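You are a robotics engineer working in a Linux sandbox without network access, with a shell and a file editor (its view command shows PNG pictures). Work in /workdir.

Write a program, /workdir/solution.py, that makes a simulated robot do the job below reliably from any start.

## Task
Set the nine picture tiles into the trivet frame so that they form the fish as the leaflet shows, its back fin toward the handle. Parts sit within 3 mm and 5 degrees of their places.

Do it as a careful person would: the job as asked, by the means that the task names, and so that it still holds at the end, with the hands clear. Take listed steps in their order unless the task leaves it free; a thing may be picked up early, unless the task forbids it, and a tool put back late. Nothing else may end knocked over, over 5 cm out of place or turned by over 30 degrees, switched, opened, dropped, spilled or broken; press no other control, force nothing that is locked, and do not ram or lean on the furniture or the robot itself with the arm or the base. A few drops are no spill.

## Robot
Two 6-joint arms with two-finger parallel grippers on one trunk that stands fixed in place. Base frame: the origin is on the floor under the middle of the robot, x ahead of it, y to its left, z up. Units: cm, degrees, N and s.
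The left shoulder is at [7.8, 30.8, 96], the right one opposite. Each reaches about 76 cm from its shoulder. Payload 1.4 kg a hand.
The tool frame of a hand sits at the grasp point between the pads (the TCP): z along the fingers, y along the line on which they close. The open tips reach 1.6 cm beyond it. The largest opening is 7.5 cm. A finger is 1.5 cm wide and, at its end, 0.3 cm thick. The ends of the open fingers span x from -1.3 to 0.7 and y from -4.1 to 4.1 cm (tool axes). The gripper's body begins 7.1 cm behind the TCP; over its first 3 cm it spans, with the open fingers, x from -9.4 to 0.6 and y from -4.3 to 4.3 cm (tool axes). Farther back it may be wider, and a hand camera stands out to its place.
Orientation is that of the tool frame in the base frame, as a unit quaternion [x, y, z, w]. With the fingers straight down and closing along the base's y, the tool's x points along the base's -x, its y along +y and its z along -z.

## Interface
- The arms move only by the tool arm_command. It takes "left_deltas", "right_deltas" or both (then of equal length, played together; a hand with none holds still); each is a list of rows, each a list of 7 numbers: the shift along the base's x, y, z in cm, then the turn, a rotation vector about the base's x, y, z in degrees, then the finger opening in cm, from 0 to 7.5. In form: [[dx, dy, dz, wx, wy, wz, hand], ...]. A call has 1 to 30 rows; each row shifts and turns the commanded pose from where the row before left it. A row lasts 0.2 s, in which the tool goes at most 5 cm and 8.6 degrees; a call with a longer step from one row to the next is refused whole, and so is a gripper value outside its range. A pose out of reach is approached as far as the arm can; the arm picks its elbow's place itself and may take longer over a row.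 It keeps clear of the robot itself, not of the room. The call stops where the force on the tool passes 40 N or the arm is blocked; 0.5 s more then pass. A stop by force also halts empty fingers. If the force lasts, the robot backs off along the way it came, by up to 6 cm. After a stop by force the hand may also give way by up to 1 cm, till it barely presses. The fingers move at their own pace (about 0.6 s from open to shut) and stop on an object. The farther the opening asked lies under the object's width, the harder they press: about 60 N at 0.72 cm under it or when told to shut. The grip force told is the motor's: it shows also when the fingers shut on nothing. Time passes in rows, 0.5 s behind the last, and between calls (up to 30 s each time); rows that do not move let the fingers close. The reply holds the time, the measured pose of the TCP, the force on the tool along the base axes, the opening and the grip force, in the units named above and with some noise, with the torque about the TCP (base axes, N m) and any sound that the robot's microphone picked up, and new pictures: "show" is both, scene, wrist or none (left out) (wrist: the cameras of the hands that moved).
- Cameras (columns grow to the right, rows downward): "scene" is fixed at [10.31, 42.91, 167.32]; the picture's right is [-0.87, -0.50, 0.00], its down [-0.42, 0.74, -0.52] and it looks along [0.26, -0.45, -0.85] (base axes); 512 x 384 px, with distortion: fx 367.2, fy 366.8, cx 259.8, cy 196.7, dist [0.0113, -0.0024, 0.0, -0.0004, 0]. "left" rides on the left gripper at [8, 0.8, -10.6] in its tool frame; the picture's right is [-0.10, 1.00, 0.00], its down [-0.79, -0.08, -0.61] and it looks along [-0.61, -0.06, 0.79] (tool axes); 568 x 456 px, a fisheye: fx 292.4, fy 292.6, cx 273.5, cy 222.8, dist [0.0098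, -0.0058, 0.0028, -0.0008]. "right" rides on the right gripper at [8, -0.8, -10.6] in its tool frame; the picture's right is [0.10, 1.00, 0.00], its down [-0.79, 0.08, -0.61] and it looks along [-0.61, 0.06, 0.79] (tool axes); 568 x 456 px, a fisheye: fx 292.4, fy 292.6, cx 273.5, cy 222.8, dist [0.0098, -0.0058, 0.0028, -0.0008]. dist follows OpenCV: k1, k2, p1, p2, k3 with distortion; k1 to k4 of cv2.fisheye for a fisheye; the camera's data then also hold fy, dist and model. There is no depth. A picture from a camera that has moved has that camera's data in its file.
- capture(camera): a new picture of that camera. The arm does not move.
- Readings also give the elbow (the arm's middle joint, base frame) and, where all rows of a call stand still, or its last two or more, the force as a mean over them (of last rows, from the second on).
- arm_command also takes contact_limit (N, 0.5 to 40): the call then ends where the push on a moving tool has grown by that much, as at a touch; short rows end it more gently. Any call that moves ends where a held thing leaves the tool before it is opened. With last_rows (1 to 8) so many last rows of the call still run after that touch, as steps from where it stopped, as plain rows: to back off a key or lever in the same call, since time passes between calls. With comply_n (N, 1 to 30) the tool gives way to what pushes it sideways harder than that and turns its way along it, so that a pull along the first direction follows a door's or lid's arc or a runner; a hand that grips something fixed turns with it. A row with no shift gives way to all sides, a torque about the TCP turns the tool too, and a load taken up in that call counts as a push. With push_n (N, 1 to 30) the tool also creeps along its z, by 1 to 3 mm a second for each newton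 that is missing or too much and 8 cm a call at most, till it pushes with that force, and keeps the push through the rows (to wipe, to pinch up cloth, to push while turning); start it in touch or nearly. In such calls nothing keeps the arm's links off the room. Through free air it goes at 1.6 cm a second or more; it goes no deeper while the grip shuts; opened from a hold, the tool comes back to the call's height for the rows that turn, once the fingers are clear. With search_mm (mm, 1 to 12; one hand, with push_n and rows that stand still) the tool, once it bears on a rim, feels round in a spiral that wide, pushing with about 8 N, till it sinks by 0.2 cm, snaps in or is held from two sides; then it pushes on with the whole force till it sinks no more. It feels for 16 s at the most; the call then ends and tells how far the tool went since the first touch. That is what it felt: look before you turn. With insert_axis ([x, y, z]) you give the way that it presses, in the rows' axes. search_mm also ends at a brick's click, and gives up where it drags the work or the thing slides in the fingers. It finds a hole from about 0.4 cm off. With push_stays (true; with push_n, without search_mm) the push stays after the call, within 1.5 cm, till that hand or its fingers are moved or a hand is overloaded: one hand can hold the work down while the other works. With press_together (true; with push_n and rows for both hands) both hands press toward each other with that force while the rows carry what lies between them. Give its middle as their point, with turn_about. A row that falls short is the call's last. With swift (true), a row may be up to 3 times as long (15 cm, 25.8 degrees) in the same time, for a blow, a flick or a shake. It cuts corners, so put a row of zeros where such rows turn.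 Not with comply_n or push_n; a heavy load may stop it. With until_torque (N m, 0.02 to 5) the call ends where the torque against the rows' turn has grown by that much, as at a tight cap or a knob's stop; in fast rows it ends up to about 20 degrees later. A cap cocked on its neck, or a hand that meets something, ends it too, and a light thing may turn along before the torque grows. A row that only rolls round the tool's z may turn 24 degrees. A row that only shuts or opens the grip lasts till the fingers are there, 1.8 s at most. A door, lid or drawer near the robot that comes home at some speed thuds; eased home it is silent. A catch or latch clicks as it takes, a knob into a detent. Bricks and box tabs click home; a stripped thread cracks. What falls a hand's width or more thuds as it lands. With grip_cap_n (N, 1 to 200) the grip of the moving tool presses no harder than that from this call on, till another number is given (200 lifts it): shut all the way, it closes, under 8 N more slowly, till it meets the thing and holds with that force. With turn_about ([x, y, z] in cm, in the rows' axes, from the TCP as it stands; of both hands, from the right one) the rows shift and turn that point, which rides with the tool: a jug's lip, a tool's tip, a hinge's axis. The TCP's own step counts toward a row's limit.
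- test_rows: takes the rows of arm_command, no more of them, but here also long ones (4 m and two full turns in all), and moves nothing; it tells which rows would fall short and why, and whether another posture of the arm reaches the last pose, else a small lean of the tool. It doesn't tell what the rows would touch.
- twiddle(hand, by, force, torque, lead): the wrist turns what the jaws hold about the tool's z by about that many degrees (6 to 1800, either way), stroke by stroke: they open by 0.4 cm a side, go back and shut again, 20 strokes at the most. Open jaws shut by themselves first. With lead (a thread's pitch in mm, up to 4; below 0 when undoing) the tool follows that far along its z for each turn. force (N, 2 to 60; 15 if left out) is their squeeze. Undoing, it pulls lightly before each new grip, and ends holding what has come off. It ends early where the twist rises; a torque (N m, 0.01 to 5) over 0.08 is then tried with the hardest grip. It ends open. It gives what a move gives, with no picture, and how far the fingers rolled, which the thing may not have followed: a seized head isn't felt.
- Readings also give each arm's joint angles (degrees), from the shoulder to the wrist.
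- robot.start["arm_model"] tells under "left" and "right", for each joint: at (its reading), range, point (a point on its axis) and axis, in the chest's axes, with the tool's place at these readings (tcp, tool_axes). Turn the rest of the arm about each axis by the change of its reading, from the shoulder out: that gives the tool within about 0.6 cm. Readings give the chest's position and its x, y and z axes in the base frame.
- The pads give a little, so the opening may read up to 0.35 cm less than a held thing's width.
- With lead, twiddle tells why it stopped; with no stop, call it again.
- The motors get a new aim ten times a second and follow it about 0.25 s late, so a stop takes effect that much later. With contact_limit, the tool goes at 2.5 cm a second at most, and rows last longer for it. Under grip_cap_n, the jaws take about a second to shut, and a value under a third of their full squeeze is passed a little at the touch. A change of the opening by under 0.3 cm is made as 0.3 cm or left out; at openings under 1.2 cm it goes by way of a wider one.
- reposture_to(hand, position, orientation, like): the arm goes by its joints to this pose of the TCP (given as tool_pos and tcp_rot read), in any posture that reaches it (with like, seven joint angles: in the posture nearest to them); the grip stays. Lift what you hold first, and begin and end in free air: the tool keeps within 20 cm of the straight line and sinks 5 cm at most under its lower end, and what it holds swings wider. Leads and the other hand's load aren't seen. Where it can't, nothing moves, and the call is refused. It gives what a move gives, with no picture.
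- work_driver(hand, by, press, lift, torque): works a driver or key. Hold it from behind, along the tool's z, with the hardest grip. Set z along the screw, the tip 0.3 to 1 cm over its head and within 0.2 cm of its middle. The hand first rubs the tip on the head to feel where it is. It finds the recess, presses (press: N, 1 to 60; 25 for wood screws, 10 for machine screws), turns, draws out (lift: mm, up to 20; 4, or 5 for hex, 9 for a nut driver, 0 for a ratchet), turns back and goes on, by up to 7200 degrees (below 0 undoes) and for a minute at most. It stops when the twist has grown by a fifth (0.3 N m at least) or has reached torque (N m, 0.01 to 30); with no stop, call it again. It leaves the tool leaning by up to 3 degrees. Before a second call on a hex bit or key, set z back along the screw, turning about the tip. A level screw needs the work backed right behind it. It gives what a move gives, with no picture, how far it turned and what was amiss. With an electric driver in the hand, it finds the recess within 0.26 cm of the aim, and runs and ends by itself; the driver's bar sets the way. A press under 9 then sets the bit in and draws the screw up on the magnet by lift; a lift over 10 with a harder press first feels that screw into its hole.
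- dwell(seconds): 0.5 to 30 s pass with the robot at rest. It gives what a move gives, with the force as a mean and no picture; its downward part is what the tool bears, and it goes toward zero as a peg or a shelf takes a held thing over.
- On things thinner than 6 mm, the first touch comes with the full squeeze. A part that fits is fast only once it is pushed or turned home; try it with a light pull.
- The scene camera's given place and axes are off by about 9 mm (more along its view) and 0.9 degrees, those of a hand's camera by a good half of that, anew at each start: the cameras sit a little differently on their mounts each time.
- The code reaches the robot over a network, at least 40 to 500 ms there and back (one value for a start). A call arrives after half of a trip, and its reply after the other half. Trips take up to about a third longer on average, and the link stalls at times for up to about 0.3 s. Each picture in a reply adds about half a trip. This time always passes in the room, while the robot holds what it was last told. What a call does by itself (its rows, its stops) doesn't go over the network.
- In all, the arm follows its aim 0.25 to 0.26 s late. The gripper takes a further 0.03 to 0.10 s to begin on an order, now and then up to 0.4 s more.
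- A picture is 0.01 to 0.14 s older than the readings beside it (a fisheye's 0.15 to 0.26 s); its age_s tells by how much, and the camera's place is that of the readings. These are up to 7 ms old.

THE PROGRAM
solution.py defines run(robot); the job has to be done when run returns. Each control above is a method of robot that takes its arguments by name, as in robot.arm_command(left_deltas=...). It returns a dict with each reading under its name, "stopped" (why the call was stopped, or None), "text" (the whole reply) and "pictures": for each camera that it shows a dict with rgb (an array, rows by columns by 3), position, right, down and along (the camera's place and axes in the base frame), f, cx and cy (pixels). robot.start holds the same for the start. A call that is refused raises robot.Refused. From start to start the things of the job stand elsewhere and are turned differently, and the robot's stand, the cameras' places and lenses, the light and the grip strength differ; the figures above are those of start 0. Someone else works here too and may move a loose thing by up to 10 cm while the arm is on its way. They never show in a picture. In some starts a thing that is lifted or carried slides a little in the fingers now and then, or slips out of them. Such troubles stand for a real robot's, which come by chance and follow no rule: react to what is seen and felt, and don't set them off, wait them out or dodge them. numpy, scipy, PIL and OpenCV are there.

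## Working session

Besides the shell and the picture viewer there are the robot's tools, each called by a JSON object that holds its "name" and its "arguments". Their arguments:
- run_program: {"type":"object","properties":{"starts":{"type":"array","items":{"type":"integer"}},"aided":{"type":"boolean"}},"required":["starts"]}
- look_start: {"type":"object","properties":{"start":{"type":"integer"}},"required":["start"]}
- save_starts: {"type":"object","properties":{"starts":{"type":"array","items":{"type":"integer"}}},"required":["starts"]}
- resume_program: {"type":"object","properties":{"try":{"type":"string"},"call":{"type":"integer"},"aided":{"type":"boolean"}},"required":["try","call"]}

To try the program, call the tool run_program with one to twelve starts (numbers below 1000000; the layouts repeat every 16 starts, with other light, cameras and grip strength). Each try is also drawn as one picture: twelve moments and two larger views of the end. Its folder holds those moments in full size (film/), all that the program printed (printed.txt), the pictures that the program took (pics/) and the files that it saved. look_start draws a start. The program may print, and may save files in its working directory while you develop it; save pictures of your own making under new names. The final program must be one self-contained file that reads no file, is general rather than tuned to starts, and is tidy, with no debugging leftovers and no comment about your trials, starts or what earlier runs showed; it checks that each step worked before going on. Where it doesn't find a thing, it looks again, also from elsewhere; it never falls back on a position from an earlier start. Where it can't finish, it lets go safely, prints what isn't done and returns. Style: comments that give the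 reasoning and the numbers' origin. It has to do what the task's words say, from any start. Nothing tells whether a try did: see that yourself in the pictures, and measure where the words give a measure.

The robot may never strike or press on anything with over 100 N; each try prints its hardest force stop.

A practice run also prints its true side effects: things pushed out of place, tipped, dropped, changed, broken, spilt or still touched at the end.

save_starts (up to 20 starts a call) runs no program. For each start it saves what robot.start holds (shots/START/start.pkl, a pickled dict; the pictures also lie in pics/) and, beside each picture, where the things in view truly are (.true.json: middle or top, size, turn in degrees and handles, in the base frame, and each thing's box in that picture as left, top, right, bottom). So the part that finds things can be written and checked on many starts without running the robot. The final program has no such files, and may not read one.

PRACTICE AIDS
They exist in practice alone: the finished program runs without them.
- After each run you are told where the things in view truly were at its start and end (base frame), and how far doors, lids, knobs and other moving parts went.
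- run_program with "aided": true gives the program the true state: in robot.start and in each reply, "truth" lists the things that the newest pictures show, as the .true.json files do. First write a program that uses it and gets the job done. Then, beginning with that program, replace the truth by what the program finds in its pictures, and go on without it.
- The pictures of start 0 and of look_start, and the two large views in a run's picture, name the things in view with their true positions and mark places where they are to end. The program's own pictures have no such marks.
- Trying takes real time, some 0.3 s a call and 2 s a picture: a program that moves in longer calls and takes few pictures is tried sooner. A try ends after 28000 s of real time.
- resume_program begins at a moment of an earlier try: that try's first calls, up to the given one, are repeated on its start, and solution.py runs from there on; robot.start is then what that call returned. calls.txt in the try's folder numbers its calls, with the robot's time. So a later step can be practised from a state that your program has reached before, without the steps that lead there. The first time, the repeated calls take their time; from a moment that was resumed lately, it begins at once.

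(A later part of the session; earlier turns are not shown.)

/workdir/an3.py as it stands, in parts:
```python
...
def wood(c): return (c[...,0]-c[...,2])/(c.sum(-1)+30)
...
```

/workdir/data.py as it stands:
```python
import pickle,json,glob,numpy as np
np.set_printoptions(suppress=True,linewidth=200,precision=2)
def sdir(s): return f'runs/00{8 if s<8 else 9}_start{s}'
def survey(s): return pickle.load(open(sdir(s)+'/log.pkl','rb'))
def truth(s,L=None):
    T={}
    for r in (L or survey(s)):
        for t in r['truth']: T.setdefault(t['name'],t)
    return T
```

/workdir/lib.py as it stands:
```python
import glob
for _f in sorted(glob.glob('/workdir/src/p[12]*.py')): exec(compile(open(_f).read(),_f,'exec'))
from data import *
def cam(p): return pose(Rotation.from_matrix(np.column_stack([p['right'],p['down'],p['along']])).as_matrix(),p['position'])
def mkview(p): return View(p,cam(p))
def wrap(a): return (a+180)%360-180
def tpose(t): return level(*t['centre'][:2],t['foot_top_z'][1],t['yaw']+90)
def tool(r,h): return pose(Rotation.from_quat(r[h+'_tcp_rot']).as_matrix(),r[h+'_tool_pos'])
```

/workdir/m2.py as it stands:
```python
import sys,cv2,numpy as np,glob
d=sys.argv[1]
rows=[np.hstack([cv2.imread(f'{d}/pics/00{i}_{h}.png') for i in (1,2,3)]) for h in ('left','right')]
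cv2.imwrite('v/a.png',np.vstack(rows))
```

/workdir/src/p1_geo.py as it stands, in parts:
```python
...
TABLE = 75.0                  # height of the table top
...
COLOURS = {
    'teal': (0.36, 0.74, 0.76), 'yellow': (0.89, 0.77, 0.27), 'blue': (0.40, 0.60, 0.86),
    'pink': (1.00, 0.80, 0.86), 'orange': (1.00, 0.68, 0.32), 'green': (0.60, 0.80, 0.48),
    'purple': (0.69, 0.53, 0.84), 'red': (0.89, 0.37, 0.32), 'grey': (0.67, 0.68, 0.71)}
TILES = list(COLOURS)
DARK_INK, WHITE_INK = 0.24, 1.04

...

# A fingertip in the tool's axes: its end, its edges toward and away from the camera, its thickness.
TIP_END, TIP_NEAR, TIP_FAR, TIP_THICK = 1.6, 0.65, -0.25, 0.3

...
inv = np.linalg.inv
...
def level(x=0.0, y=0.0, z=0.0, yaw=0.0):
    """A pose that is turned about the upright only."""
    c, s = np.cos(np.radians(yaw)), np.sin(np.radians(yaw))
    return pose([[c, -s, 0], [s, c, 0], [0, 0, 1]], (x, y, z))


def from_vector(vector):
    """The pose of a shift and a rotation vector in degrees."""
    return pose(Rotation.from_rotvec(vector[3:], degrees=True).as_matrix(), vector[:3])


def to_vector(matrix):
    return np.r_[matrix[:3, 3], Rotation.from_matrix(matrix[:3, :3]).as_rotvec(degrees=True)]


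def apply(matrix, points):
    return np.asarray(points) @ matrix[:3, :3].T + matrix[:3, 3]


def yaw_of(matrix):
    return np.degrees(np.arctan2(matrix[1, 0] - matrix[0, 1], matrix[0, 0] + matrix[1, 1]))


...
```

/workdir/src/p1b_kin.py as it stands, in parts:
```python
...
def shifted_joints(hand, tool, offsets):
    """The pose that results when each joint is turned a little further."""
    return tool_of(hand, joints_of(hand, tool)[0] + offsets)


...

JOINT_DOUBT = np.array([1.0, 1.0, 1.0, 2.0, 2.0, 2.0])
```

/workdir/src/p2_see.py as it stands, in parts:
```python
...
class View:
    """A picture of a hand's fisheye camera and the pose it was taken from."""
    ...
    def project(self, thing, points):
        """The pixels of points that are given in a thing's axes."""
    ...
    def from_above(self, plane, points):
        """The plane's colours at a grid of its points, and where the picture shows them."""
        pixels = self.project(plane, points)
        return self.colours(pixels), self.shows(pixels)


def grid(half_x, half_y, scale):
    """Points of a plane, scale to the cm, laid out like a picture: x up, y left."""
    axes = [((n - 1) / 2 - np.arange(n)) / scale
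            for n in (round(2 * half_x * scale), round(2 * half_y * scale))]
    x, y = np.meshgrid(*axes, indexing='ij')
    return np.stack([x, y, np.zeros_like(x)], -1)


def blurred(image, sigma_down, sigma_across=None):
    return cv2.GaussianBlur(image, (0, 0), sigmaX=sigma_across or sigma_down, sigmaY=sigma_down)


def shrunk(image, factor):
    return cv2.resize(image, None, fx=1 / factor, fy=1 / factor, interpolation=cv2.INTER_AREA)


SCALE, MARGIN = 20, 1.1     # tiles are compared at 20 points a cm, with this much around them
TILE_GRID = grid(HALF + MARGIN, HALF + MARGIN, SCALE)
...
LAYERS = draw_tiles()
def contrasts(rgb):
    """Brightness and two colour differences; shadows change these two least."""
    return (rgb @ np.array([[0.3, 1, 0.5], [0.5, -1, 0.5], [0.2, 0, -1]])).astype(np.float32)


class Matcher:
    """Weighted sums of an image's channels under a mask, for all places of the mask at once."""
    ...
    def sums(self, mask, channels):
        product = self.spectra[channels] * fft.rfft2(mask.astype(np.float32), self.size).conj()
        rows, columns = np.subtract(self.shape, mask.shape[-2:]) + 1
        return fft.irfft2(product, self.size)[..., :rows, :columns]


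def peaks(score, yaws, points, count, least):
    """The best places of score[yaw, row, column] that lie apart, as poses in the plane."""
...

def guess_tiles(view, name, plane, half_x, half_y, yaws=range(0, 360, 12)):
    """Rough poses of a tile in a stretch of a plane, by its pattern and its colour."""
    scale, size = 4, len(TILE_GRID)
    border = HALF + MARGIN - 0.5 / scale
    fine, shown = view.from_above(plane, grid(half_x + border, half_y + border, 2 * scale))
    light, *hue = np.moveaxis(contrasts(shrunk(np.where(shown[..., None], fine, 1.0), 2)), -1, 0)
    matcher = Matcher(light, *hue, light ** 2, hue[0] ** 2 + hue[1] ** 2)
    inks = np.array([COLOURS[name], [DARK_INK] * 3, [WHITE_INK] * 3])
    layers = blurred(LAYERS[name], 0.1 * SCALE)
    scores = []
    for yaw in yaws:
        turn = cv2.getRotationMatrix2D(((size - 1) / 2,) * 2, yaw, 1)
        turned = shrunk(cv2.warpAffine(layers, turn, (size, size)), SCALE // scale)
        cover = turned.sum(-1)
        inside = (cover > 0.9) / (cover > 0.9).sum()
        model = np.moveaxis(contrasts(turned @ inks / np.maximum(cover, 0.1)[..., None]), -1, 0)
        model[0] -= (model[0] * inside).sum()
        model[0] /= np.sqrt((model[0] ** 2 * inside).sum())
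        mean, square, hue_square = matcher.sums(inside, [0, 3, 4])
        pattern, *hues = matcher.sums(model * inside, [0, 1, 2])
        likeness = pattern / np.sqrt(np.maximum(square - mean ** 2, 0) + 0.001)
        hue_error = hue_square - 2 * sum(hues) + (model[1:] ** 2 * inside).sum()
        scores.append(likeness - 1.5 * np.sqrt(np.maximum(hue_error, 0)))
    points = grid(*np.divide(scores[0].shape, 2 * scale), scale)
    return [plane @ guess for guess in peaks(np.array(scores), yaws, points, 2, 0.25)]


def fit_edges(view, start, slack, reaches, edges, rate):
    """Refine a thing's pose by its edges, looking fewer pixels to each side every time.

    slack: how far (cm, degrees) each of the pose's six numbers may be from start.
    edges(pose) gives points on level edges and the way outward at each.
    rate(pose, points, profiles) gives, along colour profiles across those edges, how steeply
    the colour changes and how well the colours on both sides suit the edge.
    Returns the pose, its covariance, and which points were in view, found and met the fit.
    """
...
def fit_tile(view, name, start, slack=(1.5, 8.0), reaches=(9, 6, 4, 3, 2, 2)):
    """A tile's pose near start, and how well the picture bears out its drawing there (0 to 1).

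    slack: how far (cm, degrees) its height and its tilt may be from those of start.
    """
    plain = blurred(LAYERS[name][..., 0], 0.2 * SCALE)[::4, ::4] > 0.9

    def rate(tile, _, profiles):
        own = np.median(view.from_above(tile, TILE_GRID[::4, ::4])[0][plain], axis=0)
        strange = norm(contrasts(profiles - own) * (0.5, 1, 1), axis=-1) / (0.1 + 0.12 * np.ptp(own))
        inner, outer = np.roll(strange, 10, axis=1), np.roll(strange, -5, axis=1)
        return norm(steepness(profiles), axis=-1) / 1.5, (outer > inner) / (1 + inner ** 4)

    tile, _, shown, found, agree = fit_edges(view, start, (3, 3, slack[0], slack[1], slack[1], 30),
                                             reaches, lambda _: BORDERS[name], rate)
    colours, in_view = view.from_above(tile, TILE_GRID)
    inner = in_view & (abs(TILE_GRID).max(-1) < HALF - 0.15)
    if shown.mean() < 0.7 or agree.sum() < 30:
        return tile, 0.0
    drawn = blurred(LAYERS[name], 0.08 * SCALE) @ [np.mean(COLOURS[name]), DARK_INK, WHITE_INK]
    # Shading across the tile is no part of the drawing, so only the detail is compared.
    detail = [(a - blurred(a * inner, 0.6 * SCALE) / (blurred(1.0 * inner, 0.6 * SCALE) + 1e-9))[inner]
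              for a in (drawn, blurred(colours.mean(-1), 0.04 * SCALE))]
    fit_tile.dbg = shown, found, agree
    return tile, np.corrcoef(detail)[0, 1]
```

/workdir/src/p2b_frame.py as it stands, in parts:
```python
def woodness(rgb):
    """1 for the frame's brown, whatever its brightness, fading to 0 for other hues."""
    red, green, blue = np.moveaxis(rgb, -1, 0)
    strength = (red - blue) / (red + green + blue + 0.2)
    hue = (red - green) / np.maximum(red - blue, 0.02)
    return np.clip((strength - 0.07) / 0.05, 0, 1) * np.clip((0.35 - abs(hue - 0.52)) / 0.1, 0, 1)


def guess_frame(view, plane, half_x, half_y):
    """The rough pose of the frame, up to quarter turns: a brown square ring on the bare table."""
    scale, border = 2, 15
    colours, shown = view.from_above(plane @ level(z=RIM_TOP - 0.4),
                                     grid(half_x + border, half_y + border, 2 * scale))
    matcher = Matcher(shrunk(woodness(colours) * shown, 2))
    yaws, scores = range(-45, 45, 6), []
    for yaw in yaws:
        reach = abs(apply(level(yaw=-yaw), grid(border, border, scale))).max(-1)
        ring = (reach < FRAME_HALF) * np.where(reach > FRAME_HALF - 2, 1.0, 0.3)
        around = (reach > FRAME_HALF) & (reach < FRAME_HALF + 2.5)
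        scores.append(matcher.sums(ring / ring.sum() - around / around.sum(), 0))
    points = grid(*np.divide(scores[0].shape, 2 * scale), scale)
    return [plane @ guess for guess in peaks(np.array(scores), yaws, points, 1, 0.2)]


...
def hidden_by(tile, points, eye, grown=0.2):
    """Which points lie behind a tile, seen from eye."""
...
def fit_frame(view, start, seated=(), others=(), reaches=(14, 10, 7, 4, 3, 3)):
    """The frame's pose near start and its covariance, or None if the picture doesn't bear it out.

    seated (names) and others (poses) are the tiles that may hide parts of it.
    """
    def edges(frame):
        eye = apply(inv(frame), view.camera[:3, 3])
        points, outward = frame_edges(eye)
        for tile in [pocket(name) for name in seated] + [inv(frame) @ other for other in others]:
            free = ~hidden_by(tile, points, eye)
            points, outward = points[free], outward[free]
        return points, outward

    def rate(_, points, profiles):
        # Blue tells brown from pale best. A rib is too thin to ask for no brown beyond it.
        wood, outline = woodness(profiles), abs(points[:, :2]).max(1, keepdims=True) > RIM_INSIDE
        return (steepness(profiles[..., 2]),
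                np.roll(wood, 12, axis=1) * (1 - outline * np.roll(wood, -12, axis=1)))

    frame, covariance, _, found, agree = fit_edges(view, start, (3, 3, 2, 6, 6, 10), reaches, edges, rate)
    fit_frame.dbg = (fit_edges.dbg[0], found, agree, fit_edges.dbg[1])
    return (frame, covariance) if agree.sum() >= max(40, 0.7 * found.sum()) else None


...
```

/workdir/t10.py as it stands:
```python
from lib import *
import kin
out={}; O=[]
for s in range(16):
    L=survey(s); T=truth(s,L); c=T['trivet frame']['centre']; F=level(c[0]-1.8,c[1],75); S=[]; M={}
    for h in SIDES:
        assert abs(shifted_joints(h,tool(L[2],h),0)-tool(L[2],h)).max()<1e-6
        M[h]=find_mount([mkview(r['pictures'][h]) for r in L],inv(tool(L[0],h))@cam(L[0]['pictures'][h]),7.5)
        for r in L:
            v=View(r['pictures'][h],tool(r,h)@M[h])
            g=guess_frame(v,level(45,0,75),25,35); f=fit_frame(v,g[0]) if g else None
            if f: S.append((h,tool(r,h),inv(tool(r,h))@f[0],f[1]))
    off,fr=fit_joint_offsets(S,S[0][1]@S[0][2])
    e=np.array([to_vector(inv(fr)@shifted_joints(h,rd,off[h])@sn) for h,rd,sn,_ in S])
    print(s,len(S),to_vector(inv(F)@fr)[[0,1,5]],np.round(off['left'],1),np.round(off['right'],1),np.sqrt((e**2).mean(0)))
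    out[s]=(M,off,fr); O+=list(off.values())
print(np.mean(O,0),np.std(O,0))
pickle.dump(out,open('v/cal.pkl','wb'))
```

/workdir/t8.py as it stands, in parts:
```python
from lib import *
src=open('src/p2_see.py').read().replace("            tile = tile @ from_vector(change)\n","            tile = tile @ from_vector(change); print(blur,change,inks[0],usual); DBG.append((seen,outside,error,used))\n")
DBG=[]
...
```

```bash
cd /workdir; export OMP_NUM_THREADS=1 OPENBLAS_NUM_THREADS=1; python - <<'E'
s=open('src/p2b_frame.py').read()
s=s.replace('''    return (frame, covariance) if agree.sum() >= max(40, 0.7 * found.sum()) else None
''','''    # The ribs alone also fit one pocket further on, so no part of the rim may show bare table
    # and no part of the table round it may show wood.
    ring = np.concatenate([apply(level(yaw=yaw), [(1, y, 0) for y in np.linspace(-1, 1, 21) if abs(y) > 0.45])
                           for yaw in range(0, 360, 90)])[None]
    rim, rim_shown = view.from_above(frame @ level(z=RIM_TOP), ring * (FRAME_HALF + RIM_INSIDE) / 2)
    bare = rim_shown & (woodness(rim) < 0.2) & (rim.min(-1) > 0.55)
    eye = apply(inv(frame), view.camera[:3, 3])
    for other in others:
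        bare &= ~hidden_by(inv(frame) @ other, ring[0] * (FRAME_HALF + RIM_INSIDE) / 2 + (0, 0, RIM_TOP), eye)
    fit_frame.bare = bare.sum() / max(rim_shown.sum(), 1)
    if agree.sum() < max(40, 0.7 * found.sum()) or bare.sum() > 0.15 * rim_shown.sum():
        return None
    return frame, covariance
''')
open('src/p2b_frame.py','w').write(s)
s=open('src/p1b_kin.py').read()
s=s.replace("[1.0, 1.0, 1.0, 2.0, 2.0, 2.0]","[1.3, 0.7, 0.6, 2.0, 1.7, 3.0]")
open('src/p1b_kin.py','w').write(s)
E
sed -i 's/            if f: S.append/            if not f or fit_frame.bare>0: print("  ",s,h,f is not None,fit_frame.bare)\n            if f: S.append/' t10.py; python t10.py
```

```text
0 6 [-0.17 -0.21  0.24] [ 1.7 -0.2  0.   2.  -3.3 -5.3] [-1.1 -0.2  0.1  1.4  0.8  2.5] [0.15 0.16 0.22 0.23 0.24 0.14]
1 6 [-0.06 -0.38 -0.57] [ 0.1 -0.7 -0.4  1.  -0.1  0.9] [-1.1  0.1  0.2  1.6 -0.5 -0.1] [0.15 0.09 0.18 0.2  0.23 0.14]
2 6 [2.07 0.85 1.87] [ 3.6 -0.4 -0.5  0.1 -2.4  4.7] [ 1.  -1.  -0.2 -5.5  0.7  3.4] [0.18 0.24 0.15 0.23 0.23 0.31]
   3 left False 0.5
3 5 [-0.62  0.74  1.26] [ 2.2  0.2  0.   4.8 -0.7 -0.2] [ 0.2 -0.7 -0.2  1.3  0.9 -1.9] [0.26 0.1  0.1  0.27 0.39 0.22]
   4 left False 0.631578947368421
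   4 left False 0.6857142857142857
   4 right True 0.020833333333333332
   4 right False 0.1875
   4 right True 0.020833333333333332
4 3 [0.15 0.92 1.1 ] [ 1.7 -0.  -0.1  1.7 -0.3  0.9] [-0.1  0.5  0.6 -2.   1.6  0.6] [0.03 0.07 0.15 0.4  0.2  0.13]
5 6 [0.39 0.46 0.78] [ 1.2 -0.4 -0.3  1.3  0.3  0.8] [ 0.3 -0.6 -0.3 -0.9  0.4  3.9] [0.16 0.11 0.2  0.31 0.21 0.05]
6 6 [0.2  0.38 0.33] [ 1.1 -0.4 -0.2  1.4  0.1 -0.2] [-0.5 -0.5 -0.2  0.2  0.7 -1.6] [0.18 0.14 0.12 0.21 0.19 0.15]
7 6 [0.83 0.89 1.57] [ 2.9 -0.1 -0.1  1.9 -2.  -2.1] [ 0.1 -0.6 -0.1 -2.1  1.2 -3. ] [0.19 0.18 0.17 0.25 0.28 0.23]
   8 right True 0.020833333333333332
8 6 [1.4  1.68 1.43] [ 1.1 -0.7 -0.6  0.5  3.5 -3.4] [ 0.9 -0.5 -0.3 -3.5  0.8 -5.2] [0.12 0.14 0.2  0.35 0.21 0.09]
9 6 [-0.1  1.   1.1] [ 1.7 -0.1 -0.1  2.5  0.2 -1. ] [-0.3 -0.6 -0.2 -0.1  1.6 -3.6] [0.19 0.15 0.22 0.27 0.17 0.21]
   10 left False 0.75
10 5 [1.08 0.24 0.47] [ 1.9 -0.3 -0.2 -0.4 -1.2  2.4] [-1.2 -0.6 -0.2 -1.8  3.2  1.4] [0.2  0.16 0.22 0.14 0.13 0.2 ]
   11 right False 0.16666666666666666
   11 right False 0.2413793103448276
   11 right True 0.08333333333333333
11 4 [-0.13  1.02  0.5 ] [ 0.9 -0.4 -0.1  2.3  1.6 -3.1] [-1.5  0.2  0.4 -1.9  3.8  6. ] [0.24 0.13 0.21 0.82 0.12 0.16]
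12 6 [ 0.07 -0.53 -0.82] [-0.  -0.7 -0.4  0.2 -0.6 -1.2] [-1.3 -0.1 -0.   1.7 -0.3  0.2] [0.16 0.11 0.17 0.27 0.2  0.13]
13 6 [ 1.02 -0.21 -0.14] [ 0.3 -0.8 -0.6 -0.9 -0.4 -0.7] [-0.7 -0.5 -0.3 -0.7  0.6  2.7] [0.17 0.09 0.15 0.3  0.2  0.09]
14 6 [-0.5  -0.35 -0.61] [ 1.  -0.3 -0.1  2.2 -1.9  1.3] [-1.1  0.2  0.3  2.3  1.3  6.9] [0.22 0.09 0.22 0.12 0.22 0.1 ]
15 6 [ 0.09 -0.3  -0.57] [-0.4 -0.5 -0.2  0.3  2.  -0.8] [-0.9 -0.1 -0.1  1.4 -0.6 -0.9] [0.14 0.11 0.12 0.31 0.27 0.2 ]
[ 0.43 -0.33 -0.14  0.39  0.34  0.14] [1.26 0.34 0.26 1.99 1.58 2.91]
```

```bash
cd /workdir; export OMP_NUM_THREADS=1 OPENBLAS_NUM_THREADS=1; python - <<'E'
s=open('src/p2b_frame.py').read()
s=s.replace("matcher = Matcher(shrunk(woodness(colours) * shown, 2))","matcher = Matcher(shrunk((woodness(colours) - 0.5) * shown, 2))")
s=s.replace("yaws, points, 1, 0.2)","yaws, points, 2, 0.2)")
open('src/p2b_frame.py','w').write(s)
E
python t10.py | grep -v "^[0-9]* 6"; python m2.py runs/009_start11
```

```text
   3 left False 0.5
3 5 [-0.62  0.74  1.26] [ 2.2  0.2  0.   4.8 -0.7 -0.2] [ 0.2 -0.7 -0.2  1.3  0.9 -1.9] [0.26 0.1  0.1  0.27 0.39 0.22]
   4 right True 0.020833333333333332
   4 right False 0.1875
   4 right True 0.020833333333333332
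4 5 [0.05 1.   1.15] [ 2.1 -0.2 -0.2  2.3 -0.3  0.5] [ 0.1  0.5  0.6 -2.   1.6  0.6] [0.18 0.09 0.18 0.45 0.11 0.13]
   8 right True 0.020833333333333332
   11 right False 0.16666666666666666
   11 right False 0.2413793103448276
   11 right True 0.08333333333333333
11 4 [-0.13  1.02  0.5 ] [ 0.9 -0.4 -0.1  2.3  1.6 -3.1] [-1.5  0.2  0.4 -1.9  3.8  6. ] [0.24 0.13 0.21 0.83 0.12 0.16]
[ 0.45 -0.34 -0.14  0.42  0.34  0.13] [1.28 0.34 0.27 2.   1.58 2.91]
```

View /workdir/v/a.png

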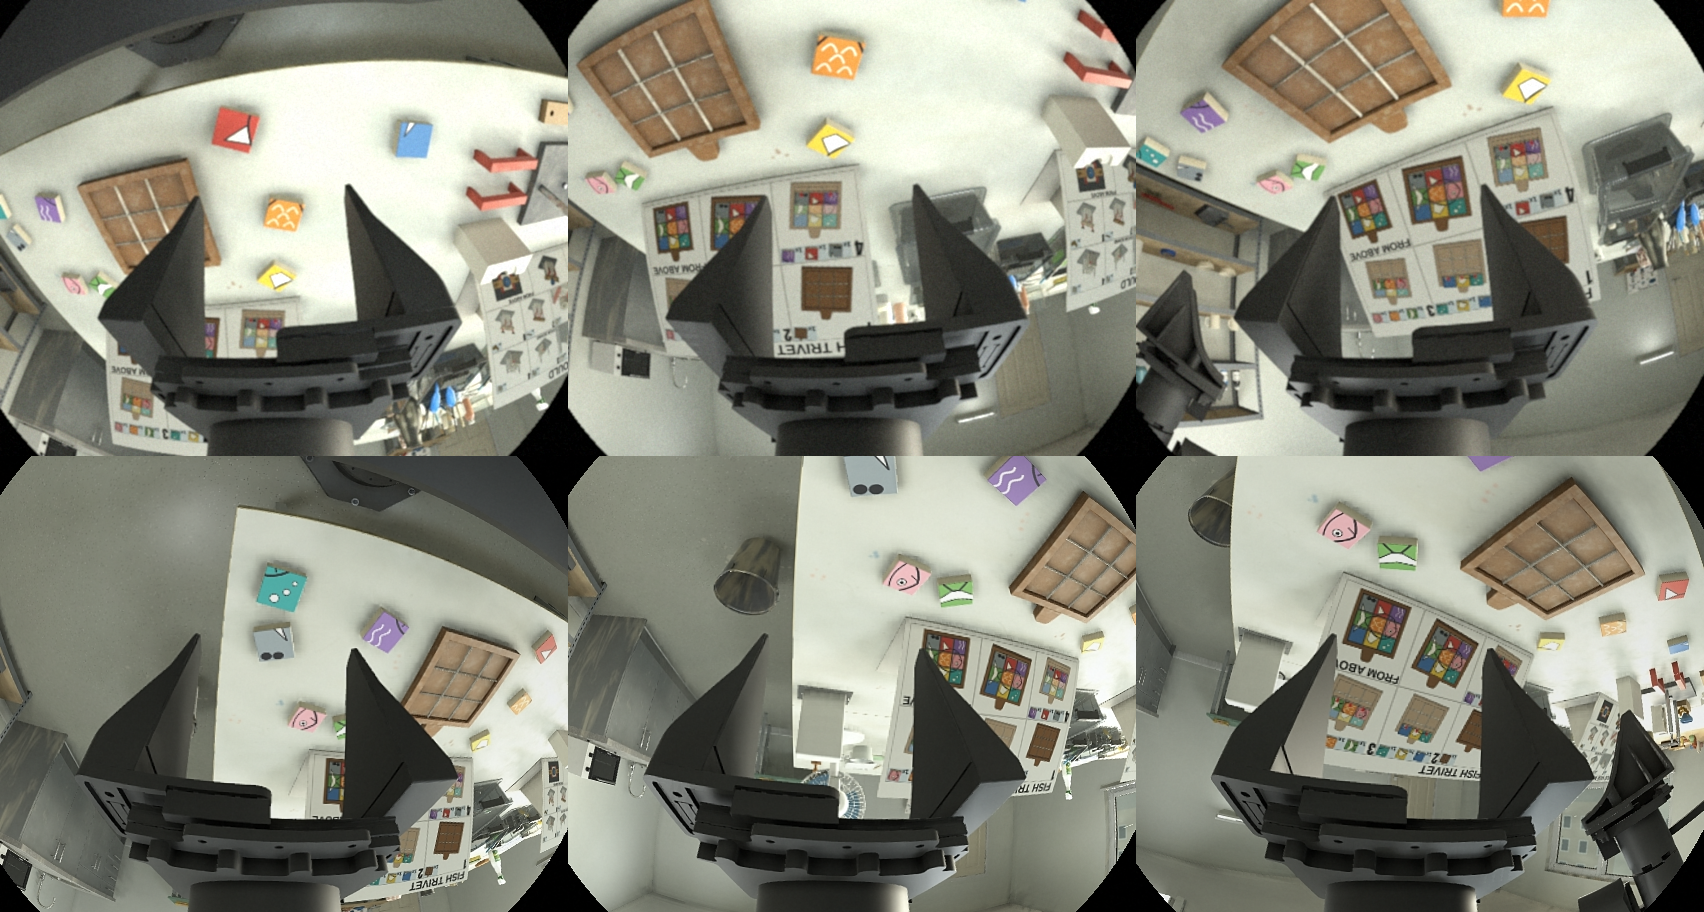

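```bash
cd /workdir; export OMP_NUM_THREADS=1 OPENBLAS_NUM_THREADS=1; python - <<'E'
s=open('src/p2b_frame.py').read()
s=s.replace("np.clip((strength - 0.07) / 0.05, 0, 1) * np.clip((0.35 - abs(hue - 0.52)) / 0.1, 0, 1)","np.clip((strength - 0.04) / 0.04, 0, 1) * np.clip((0.45 - abs(hue - 0.58)) / 0.15, 0, 1)")
open('src/p2b_frame.py','w').write(s)
s=open('src/p2_see.py').read()
a=s.index('def guess_tiles'); b=s.index('def fit_edges')
s=s[:a]+'''def guess_tiles(view, name, plane, half_x, half_y, yaws=range(0, 360, 12), on_table=True):
    """Rough poses of a tile in a stretch of a plane, by matching its picture from above.

    On the table, the white round the tile is matched too; elsewhere only the tile itself.
    """
    scale, size = 4, len(TILE_GRID)
    border = HALF + MARGIN - 0.5 / scale
    fine, shown = view.from_above(plane, grid(half_x + border, half_y + border, 2 * scale))
    image = np.moveaxis(contrasts(shrunk(np.where(shown[..., None], fine, 0.85), 2)), -1, 0)
    matcher = Matcher(*image, (image ** 2).sum(0))
    layers = blurred(LAYERS[name], 0.1 * SCALE)
    picture = layers @ np.array([COLOURS[name], [DARK_INK] * 3, [WHITE_INK] * 3])
    # Next to a tile the table lies in its shadow.
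    picture = contrasts(picture + 0.8 * (1 - layers.sum(-1, keepdims=True)))
    weight = np.where(abs(TILE_GRID).max(-1) < HALF - 0.1, 1.0, 0.5 * on_table)
    weight *= norm(TILE_GRID, axis=-1) < HALF + MARGIN
    scores = []
    for yaw in yaws:
        turn = cv2.getRotationMatrix2D(((size - 1) / 2,) * 2, yaw, 1)
        mask, model = (shrunk(cv2.warpAffine(a, turn, (size, size)), SCALE // scale) for a in (weight, picture))
        mask, model = mask / mask.sum(), np.moveaxis(model, -1, 0)
        usual = (model * mask).sum((1, 2), keepdims=True)
        variety = ((model - usual) ** 2 * mask).sum()
        *means, square = matcher.sums(mask, [0, 1, 2, 3])
        common = matcher.sums((model - usual) * mask, [0, 1, 2]).sum(0)
        spread = np.maximum(square - np.square(means).sum(0), 0.5 * variety)
        scores.append(common / np.sqrt(spread * variety) - norm((means - usual)[1:], axis=0)
                      - 0.5 * abs(means[0] - usual[0]))
    points = grid(*np.divide(scores[0].shape, 2 * scale), scale)
    guess_tiles.dbg = np.max(scores)
    return [plane @ guess for guess in peaks(np.array(scores), yaws, points, 2, 0.25)]


'''+s[b:]
open('src/p2_see.py','w').write(s)
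E
python t10.py | grep -v "^[0-9]* 6"; python t5.py | awk 'NR==1||NR==5||NR==9||NR==12'
cat > t1.py <<'E'
from lib import *
import time,sys
res=[]; CAL=pickle.load(open('v/cal.pkl','rb'))
for s in map(int,sys.argv[1:]):
    L=survey(s); T=truth(s,L); t0=time.time(); M,off,fr=CAL[s]; c=T['trivet frame']['centre']; F=level(c[0]-1.8,c[1],75)
    for k,r in enumerate(L):
        for h in('left','right'):
            v=View(r['pictures'][h],shifted_joints(h,tool(r,h),off[h])@M[h])
            for n in TILES:
                tr=fr@inv(F)@tpose(T[n+' picture tile'])
                for i,g in enumerate(guess_tiles(v,n,level(45,20 if h=='left' else -20,76.5),27,30)):
                    f,m=fit_tile(v,n,g,(.4,1.5),(4,3,2,2)); sh,fo,ag=fit_tile.dbg
                    col=np.median(v.from_above(f,TILE_GRID)[0][blurred(LAYERS[n][...,0],3)>.95],0)
                    res.append(dict(s=s,k=k,h=h,n=n,sc=guess_tiles.dbg if i==0 else 0,m=m,ag=ag.mean(),d=norm((f-tr)[:2,3]),yaw=wrap(yaw_of(f)-yaw_of(tr)),z=f[2,3]-76.5,r=norm(f[:3,3]-v.camera[:3,3]),col=col,w=v.white,f=f))
    print(s,time.time()-t0,flush=True)
pickle.dump(res,open(f'v/det{sys.argv[1]}.pkl','wb'))
E
cat > t2.py <<'E'
from lib import *
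R=pickle.load(open('v/det0.pkl','rb'))+pickle.load(open('v/det8.pkl','rb'))
ok=lambda r:r['d']<2.5 and abs(r['yaw'])<12
P=lambda rs,i,q:np.percentile([r[i] for r in rs],q) if rs else None
for n in TILES:
    g=[r for r in R if r['n']==n and ok(r)]; b=[r for r in R if r['n']==n and not ok(r)]
    print(n,len(g),len(b),*[(k,P(g,k,(0,10,50)),P(b,k,(90,100)),np.min([max([r[k] for r in g if r['s']==s]+[0]) for s in range(16)]).round(2)) for k in('sc','m','ag')])
    print('    ',np.median([r['col'] for r in g if r['w'].max()<245 and r['r']<42],0), np.std([r['col'] for r in g],0))
g=[r for r in R if ok(r) and r['m']>.8]
for i in ('d','yaw','z'): print(i,P(g,i,(0,5,50,95,100)))
E
(python t1.py 0 1 2 3 4 5 6 7 & python t1.py 8 9 10 11 12 13 14 15; wait) | tail -1; python t2.py | sed 's/np.float..//g; s/array//g'
```

```text
[ 0.54 -0.34 -0.14  0.41  0.24  0.09] [1.24 0.33 0.27 2.   1.46 2.84]
0  | 360/430 0.15 z0.15 h0.0/0.1 | 389/471 0.25 z0.10 h1.0/0.0 | 403/485 0.24 z0.08 h1.0/0.0 | 260/267 0.12 z0.10 h0.3/0.0 | 493/495 0.20 z0.06 h1.0/0.0 | 445/472 0.25 z0.05 h1.0/0.0
4  | 432/445 0.27 z0.07 h0.0/0.0 | 315/315 0.17 z0.08 h1.0/0.0 | 237/238 0.14 z0.07 h1.0/0.0 | 349/420 0.28 z0.12 h1.0/0.0 | 130/137 0.16 z0.32 h1.0/0.0 | 315/431 0.51 z0.09 h1.0/0.1
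8  | 285/315 0.14 z0.20 h0.0/0.0 | 433/489 0.18 z0.09 h1.0/0.0 | 454/494 0.17 z0.07 h1.0/0.0 | 299/300 0.10 z0.19 h0.0/0.1 | 487/491 0.13 z0.07 h1.0/0.0 | 495/495 0.17 z0.06 h1.0/0.0
11  | 332/390 0.18 z0.10 h0.0/0.0 | 366/461 0.22 z0.08 h1.0/0.0 | 413/447 0.31 z0.05 h1.0/0.0 | 417/436 0.18 z0.12 h0.9/0.0 | 259/352 0.25 z0.15 h1.0/0.0 | 425/464 0.28 z0.07 h1.0/0.0
15 24.57989478111267
teal 41 35 ('sc', ([0.27, 0.65, 0.76]), ([0.43, 0.44]), (0.68)) ('m', ([0.42, 0.81, 0.91]), ([0.03, 0.16]), (0.83)) ('ag', ([0.42, 0.65, 0.72]), ([0.52, 0.54]), (0.67))
     [0.4  0.84 0.87] [0.04 0.07 0.06]
yellow 50 9 ('sc', ([0.48, 0.66, 0.75]), ([0., 0.]), (0.73)) ('m', ([0.53, 0.7 , 0.83]), ([0.08, 0.11]), (0.72)) ('ag', ([0.42, 0.52, 0.75]), ([0.3 , 0.65]), (0.58))
     [1.11 1.   0.45] [0.05 0.04 0.06]
blue 36 41 ('sc', ([0.36, 0.68, 0.82]), ([0.43, 0.49]), (0.77)) ('m', ([-0.09,  0.45,  0.84]), ([0.04, 0.06]), (0.66)) ('ag', ([0.35, 0.8 , 0.85]), ([0.82, 0.88]), (0.81))
     [0.44 0.67 0.95] [0.04 0.05 0.07]
pink 33 0 ('sc', ([0.25, 0.36, 0.58]), None, (0.0)) ('m', ([0.  , 0.76, 0.93]), None, (0.0)) ('ag', ([0.58, 0.68, 0.77]), None, (0.0))
     [1.08 0.9  0.98] [0.06 0.07 0.07]
orange 36 17 ('sc', ([0.33, 0.6 , 0.76]), ([0.42, 0.45]), (0.68)) ('m', ([0.  , 0.77, 0.92]), ([0.29, 0.35]), (0.89)) ('ag', ([0.54, 0.63, 0.79]), ([0.35, 0.36]), (0.74))
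     [1.06 0.74 0.39] [0.06 0.06 0.05]
green 52 50 ('sc', ([0.39, 0.67, 0.78]), ([0.26, 0.3 ]), (0.71)) ('m', ([0.57, 0.77, 0.89]), ([0.3 , 0.33]), (0.84)) ('ag', ([0.4 , 0.62, 0.69]), ([0.66, 0.82]), (0.67))
     [0.63 0.85 0.53] [0.04 0.04 0.04]
purple 39 1 ('sc', ([0.32, 0.5 , 0.69]), ([0.37, 0.37]), (0.5)) ('m', ([0.  , 0.77, 0.94]), ([0.14, 0.14]), (0.76)) ('ag', ([0.14, 0.72, 0.92]), ([0.24, 0.24]), (0.72))
     [0.72 0.59 0.92] [0.09 0.08 0.1 ]
red 38 36 ('sc', ([0.34, 0.51, 0.84]), ([0.14, 0.39]), (0.81)) ('m', ([0.  , 0.  , 0.92]), ([0.21, 0.25]), (0.86)) ('ag', ([0.22, 0.63, 0.74]), ([0.39, 0.76]), (0.63))
     [0.96 0.43 0.4 ] [0.05 0.05 0.05]
grey 34 158 ('sc', ([0.54, 0.61, 0.66]), ([0.54, 0.62]), (0.6)) ('m', ([0.  , 0.87, 0.94]), ([0.69, 0.83]), (0.89)) ('ag', ([0.14, 0.64, 0.8 ]), ([0.48, 0.96]), (0.62))
     [0.78 0.82 0.87] [0.06 0.05 0.05]
d [0.01 0.14 0.35 0.6  0.86]
yaw [-2.67 -1.36 -0.16  0.79  2.07]
z [-0.77 -0.49 -0.19  0.03  0.24]
```

```bash
cd /workdir; export OMP_NUM_THREADS=1 OPENBLAS_NUM_THREADS=1; cat > t11.py <<'E'
from lib import *
R=pickle.load(open('v/det0.pkl','rb'))+pickle.load(open('v/det8.pkl','rb')); CAL=pickle.load(open('v/cal.pkl','rb'))
ok=lambda r:r['d']<2.5 and abs(r['yaw'])<12
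A=sorted([r for r in R if not ok(r)],key=lambda r:-r['m'])[:20]+sorted([r for r in R if ok(r)],key=lambda r:r['m'])[:30]
ims=[]
for q in A:
    r=survey(q['s'])[q['k']]; h=q['h']; M,off,fr=CAL[q['s']]
    v=View(r['pictures'][h],shifted_joints(h,tool(r,h),off[h])@M[h])
    im=np.clip(v.from_above(q['f'],grid(5,5,16))[0]*210,0,255)[:,:,::-1].astype(np.uint8).copy()
    cv2.rectangle(im,(42,42),(118,118),(0,0,255),1); cv2.putText(im,f"{q['n'][:4]} {q['m']:.2f} {q['ag']:.2f} {q['r']:.0f}",(2,14),0,.45,(0,0,255),1); ims.append(im)
cv2.imwrite('v/a.png',np.vstack([np.hstack(ims[i:i+10]) for i in range(0,50,10)]))
print([s for s in range(16) if not any(ok(r) and r['s']==s and r['n']=='pink' for r in R)])
E
python t11.py
```

```text
[0]
```

View /workdir/v/a.png

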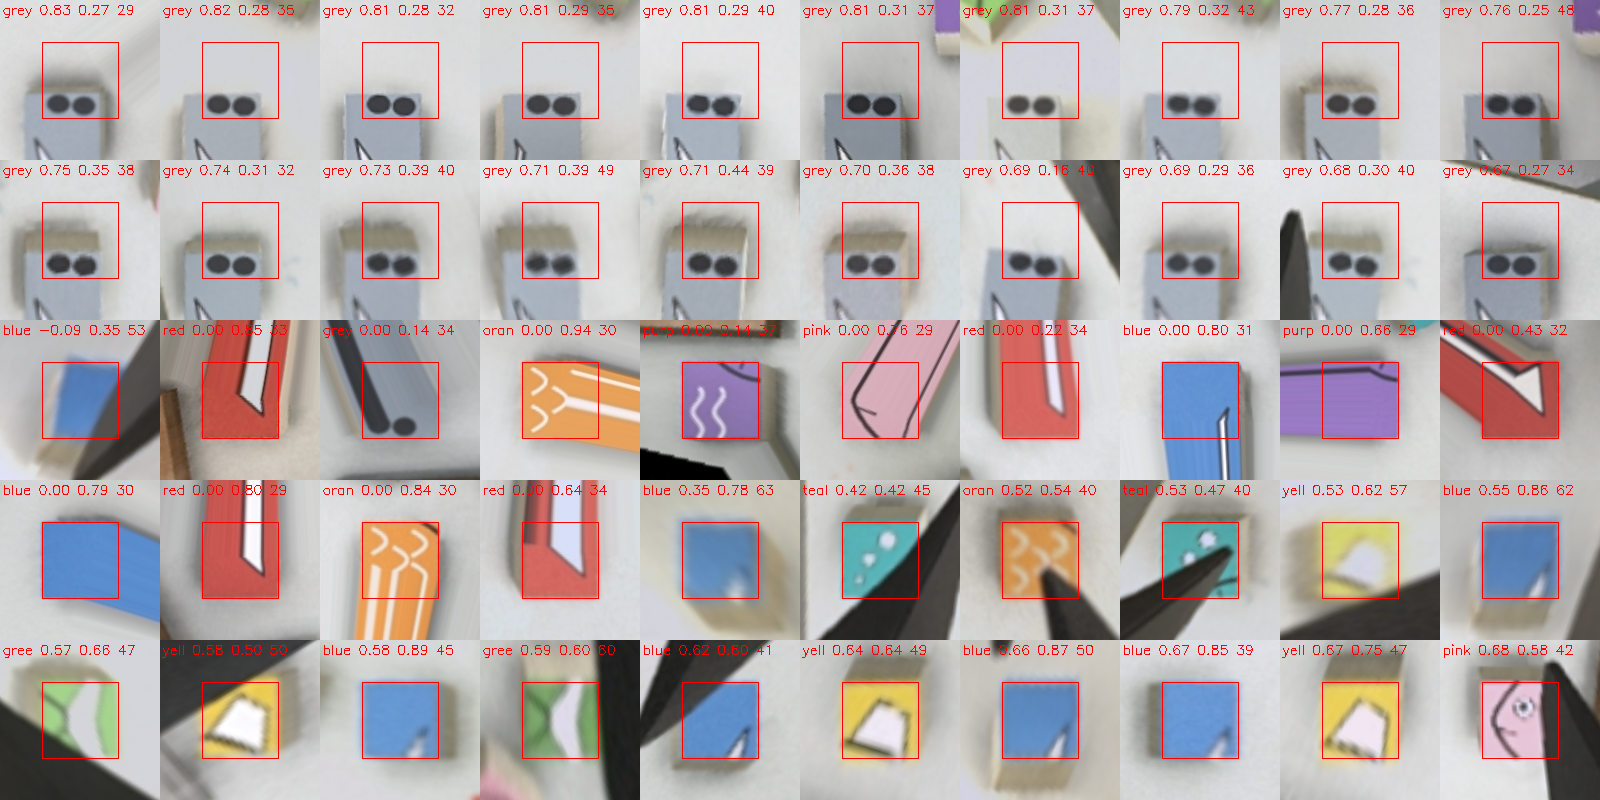

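```bash
cd /workdir; export OMP_NUM_THREADS=1 OPENBLAS_NUM_THREADS=1; python - <<'E'
import re
s=open('src/p1_geo.py').read()
a=s.index("    'teal': ("); b=s.index("TILES = list")
s=s[:a]+"""    'teal': (0.38, 0.80, 0.82), 'yellow': (1.00, 0.90, 0.36), 'blue': (0.42, 0.64, 0.90),
    'pink': (1.05, 0.88, 0.95), 'orange': (1.04, 0.71, 0.36), 'green': (0.61, 0.82, 0.50),
    'purple': (0.70, 0.57, 0.89), 'red': (0.93, 0.40, 0.37), 'grey': (0.73, 0.76, 0.81)}
"""+s[b:]
s=s.replace("0.24, 1.04","0.26, 1.08")
open('src/p1_geo.py','w').write(s)
s=open('src/p2_see.py').read()
s=s.replace("    return tile, np.corrcoef(detail)[0, 1]\n","    return tile, np.corrcoef(detail)[0, 1] * agree.sum() / shown.sum()\n").replace("yaws, points, 2, 0.25)","yaws, points, 2, 0.15)").replace("picture + 0.8 * (1","picture + 0.85 * (1")
open('src/p2_see.py','w').write(s)
E
cat > t12.py <<'E'
from lib import *
CAL=pickle.load(open('v/cal.pkl','rb')); V=[]
for s in range(16):
    L=survey(s); T=truth(s,L); M,off,fr=CAL[s]; c=T['trivet frame']['centre']; F=level(c[0]-1.8,c[1],75)
    if 'leaflet' not in T: continue
    lf=fr@inv(F)@level(*T['leaflet']['centre'][:2],75,T['leaflet']['yaw']+90)
    for r in L[1:]:
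        for h in SIDES: V.append((View(r['pictures'][h],shifted_joints(h,tool(r,h),off[h])@M[h]),lf))
def face(x0,sl,up=14): return level(x0)@from_vector([0,0,0,0,-sl,0])@level(up)
def stack(x0,sl,sc):
    A=[]
    for v,lf in V:
        im,sh=v.from_above(lf@face(x0,sl),grid(18,24,sc)); fin=cv2.dilate(cv2.erode((im.max(-1)<.33).astype(np.uint8),np.ones((sc,sc))),np.ones((2*sc,2*sc)))>0
        A.append(np.where((sh&~fin)[...,None],im,np.nan))
    return np.array(A)
import warnings; warnings.simplefilter('ignore')
best=[]
for x0 in(-10.5,-10,-9.65,-9.2,-8.8):
    for sl in(62,65,68,70,72,75):
        m=np.nanmedian(stack(x0,sl,3),0)[20:95,10:-10].mean(-1); best.append((np.nanmean(np.diff(m,axis=0)**2)+np.nanmean(np.diff(m,axis=1)**2),x0,sl))
best.sort(reverse=True); print(best[:5])
m=np.nan_to_num(np.nanmedian(stack(*best[0][1:],10),0)); m=cv2.resize(m,None,fx=2,fy=2)
cv2.imwrite('v/a.png',np.clip(m*260,0,255)[:,:,::-1].astype(np.uint8))
E
python t12.py
```

```text
[(np.float32(0.010924125), -9.2, 62), (np.float32(0.010669965), -9.65, 62), (np.float32(0.010466275), -8.8, 65), (np.float32(0.010145704), -9.2, 65), (np.float32(0.009890074), -10, 62)]
```

View /workdir/v/a.png

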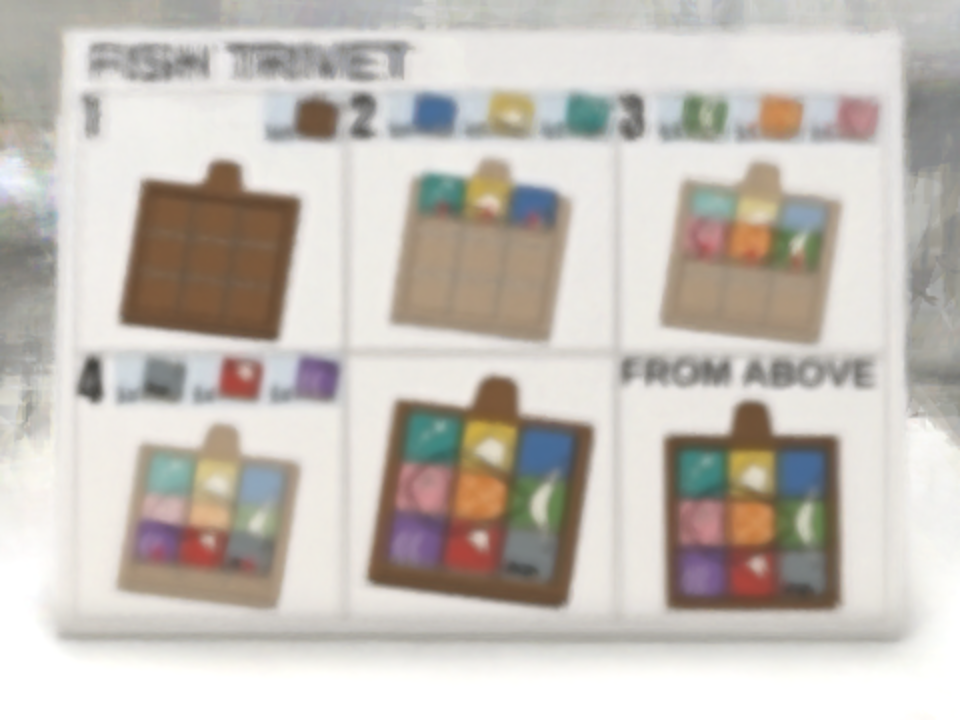

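```bash
cd /workdir; export OMP_NUM_THREADS=1 OPENBLAS_NUM_THREADS=1; python - <<'E'
s=open('src/p1_geo.py').read()
s=s.replace('''
# A fingertip in''','''
# The leaflet leans back on its stand. Its pose: the middle of its lower edge, x toward its back.
LEAFLET_HALF, LEAFLET_DEPTH, LEAFLET_TOP, LEAFLET_SLOPE = 21.0, 19.3, 26.5, 62.0
LEAFLET_PICTURES = [  # up the sheet, to the left, half size
    (19, 13.5, 3.7), (19, 0, 3.7), (19, -13.5, 3.7), (6, 13.5, 3.6), (6.7, 0, 4.7), (6, -13.5, 4.2)]

# A fingertip in''')
open('src/p1_geo.py','w').write(s)
E
cat >> src/p2c_tips.py <<'E'
def find_leaflet(views_of_hands, frame):
    """The leaflet's pose, by its six dark pictures on white, or None. It faces the frame."""
    dark = [(up + 0.7 * half * i, left + 0.7 * half * j, 0)
            for up, left, half in LEAFLET_PICTURES for i in (-1, 0, 1) for j in (-1, 0, 1)]
    white = [(up + 3 * i, left + (half + 1.5) * j, 0)
             for up, left, half in LEAFLET_PICTURES for i in (-1, 0, 1) for j in (-1, 1)]
    white += [(0.9, left + 3 * j, 0) for _, left, _ in LEAFLET_PICTURES[3:] for j in (-1, 0, 1)]
    points = apply(from_vector([0, 0, 0, 0, -LEAFLET_SLOPE, 0]), dark + white)
    signs = np.r_[-np.ones(len(dark)), np.ones(len(white))]
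    images = []
    for views in views_of_hands:
        hand = cv2.dilate((np.max([v.rgb.max(-1) for v in views], 0) < 0.5).astype(np.uint8), np.ones((9, 9)))
        images += [(v, np.clip((blurred(v.rgb.min(-1), 1.5) - 0.52) / 0.2, -1, 1) * (1 - hand)) for v in views]
    best = level(frame[0, 3] + 25, frame[1, 3], TABLE)
    for half, scale, turns in ((27, 0.75, range(-30, 31, 6)), (2, 2.5, range(-5, 6))):
        places = grid(half, half, scale).reshape(-1, 3) + best[:3, 3]
        scores = np.zeros((len(turns), len(places)))
        for score, turn in zip(scores, turns):
            spots = places[:, None] + apply(level(yaw=yaw_of(best) + turn), points)
            for view, image in images:
                score += cv2.remap(image.astype(np.float32), view.project(np.eye(4), spots).astype(np.float32),
                                   None, cv2.INTER_LINEAR) @ signs / len(signs)
        turn, place = np.unravel_index(scores.argmax(), scores.shape)
        best = level(*places[place], yaw_of(best) + turns[turn])
    find_leaflet.dbg = scores.max()
    return best if scores.max() > 1.0 else None


E
cat > t13.py <<'E'
from lib import *
import time
CAL=pickle.load(open('v/cal.pkl','rb')); V=[]
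for s in range(16):
    L=survey(s); T=truth(s,L); M,off,fr=CAL[s]; c=T['trivet frame']['centre']; F=level(c[0]-1.8,c[1],75)
    t0=time.time()
    f=find_leaflet([[View(r['pictures'][h],shifted_joints(h,tool(r,h),off[h])@M[h]) for r in L] for h in SIDES],fr)
    lf=fr@inv(F)@level(*T['leaflet']['centre'][:2],75,T['leaflet']['yaw']+90)@level(-9.65) if 'leaflet' in T else fr
    d=min(((inv(f)@fr@inv(F)@tpose(T[n+' picture tile']))[:2,3] for n in TILES),key=lambda p:np.hypot(min(p[0],0),max(abs(p[1])-21,0)))
    print(s,round(find_leaflet.dbg,2),to_vector(inv(lf)@f)[[0,1,5]],round(time.time()-t0,1),'nearest tile',d)
E
python t13.py
```

```text
0 2.56 [-0.14  0.78 -1.24] 1.2 nearest tile [ 6.08 29.25]
1 3.13 [-0.02  1.03 -2.42] 1.2 nearest tile [-7.26 -9.54]
2 3.27 [ 0.11  0.9  -1.86] 1.2 nearest tile [ 6.   30.49]
3 3.05 [ 0.19  0.78 -1.35] 1.3 nearest tile [ -5.2  -20.24]
4 3.08 [ 0.38  1.03 -2.32] 1.2 nearest tile [-6.27 18.53]
5 2.33 [ 0.1   1.03 -2.78] 1.3 nearest tile [ -3.67 -24.68]
6 2.66 [ 0.07  1.07 -3.33] 1.2 nearest tile [ -6.39 -21.39]
7 2.91 [ 0.28  1.02 -2.57] 1.3 nearest tile [-7.55 15.64]
8 2.73 [ 0.25  0.98 -3.43] 1.2 nearest tile [ -0.32 -28.77]
9 2.53 [ 0.09  0.71 -4.1 ] 1.1 nearest tile [-8.85 17.77]
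10 3.13 [-0.06  1.02 -1.61] 1.3 nearest tile [-9.49 17.52]
11 2.76 [ 0.6   0.99 -3.03] 1.4 nearest tile [ -7.82 -17.83]
12 3.2 [ 0.33  0.78 -2.18] 1.3 nearest tile [ -4.23 -21.11]
13 2.43 [21.86  0.92 -6.85] 1.3 nearest tile [-9.89 17.22]
14 2.79 [ 0.25  0.8  -2.38] 1.2 nearest tile [-4.44 25.51]
15 2.8 [ 0.27  0.67 -1.42] 1.2 nearest tile [-6.25 -7.12]
```

```bash
cd /workdir; export OMP_NUM_THREADS=1 OPENBLAS_NUM_THREADS=1
grep -rhoi ".\{80\}short.\{120\}" runs/*/calls.txt runs/*/printed.txt | head -5; python - <<'E'
import pickle,glob
seen=set()
for f in glob.glob('runs/00[2-7]*/log.pkl'):
    for r in pickle.load(open(f,'rb')):
        if isinstance(r,dict) and 'text' in r:
            for l in r['text'].split('\n'):
                k=l.split(':')[0]
                if k not in seen: seen.add(k); print(l[:300])
E
head -5 runs/007_start5/calls.txt | cut -c1-300
```

```text
hand would fall short: row 1 (row 1: joint 6 at its end (1 is at the shoulder); short by 0.1 cm and 69.0 degrees; no clear posture reaches the last pose from here)', 'left hand would fall short': 'row 1 (r
t: 2.2
left_tool_pos: [26.53, 6.4, 96.82]
left_tcp_rot: [0.002, 1.0, -0.006, 0.001]
left_ft_force: [0.2, 0.8, 0.6]
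left_mean force: [-0.37, -0.02, -0.14]
left_wrist_torque: [0.01, -0.01, 0.04]
left_opening: 7.5
left_grip_force: 0.0
left_joint angles: [43.2, 15.2, 0.0, 90.0, 74.3, 89.6, 43.0]
left_elbow: [12.48, 23.89, 121.51]
right_tool_pos: [27.95, -39.9, 96.16]
right_tcp_rot: [0.001, 1.0, -0.001, 0.0]
right_ft_force: [0.5, 0.4, 1.1]
right_mean force: [0.46, 0.26, 1.32]
right_wrist_torque: [0.02, 0.06, -0.04]
right_opening: 7.5
right_grip_force: 0.0
right_joint angles: [-20.6, 2.1, 0.0, 106.6, 71.2, 90.1, -20.5]
right_elbow: [8.8, -31.01, 122.41]
right joints allow a turn about the tool's z of: [150.0, -100.0]
chest position: [0.01, -0.0, 96.01]
chest axes: [[1.0, 0.0, 0.0], [0.0, 1.0, 0.0], [0.0, 0.0, 1.0]]
left joints allow a turn about the tool's z of: [160.0, -80.0]
left hand out of reach, approached as far as the arm can: row 4 (row 4: joint 4 at its end (1 is at the shoulder); short by 2.5 cm and 0.0 degrees)
1 1.8 s arm_command
2 3.9 s arm_command
3 6.1 s arm_command
4 7.2 s arm_command
5 8.4 s arm_command
```

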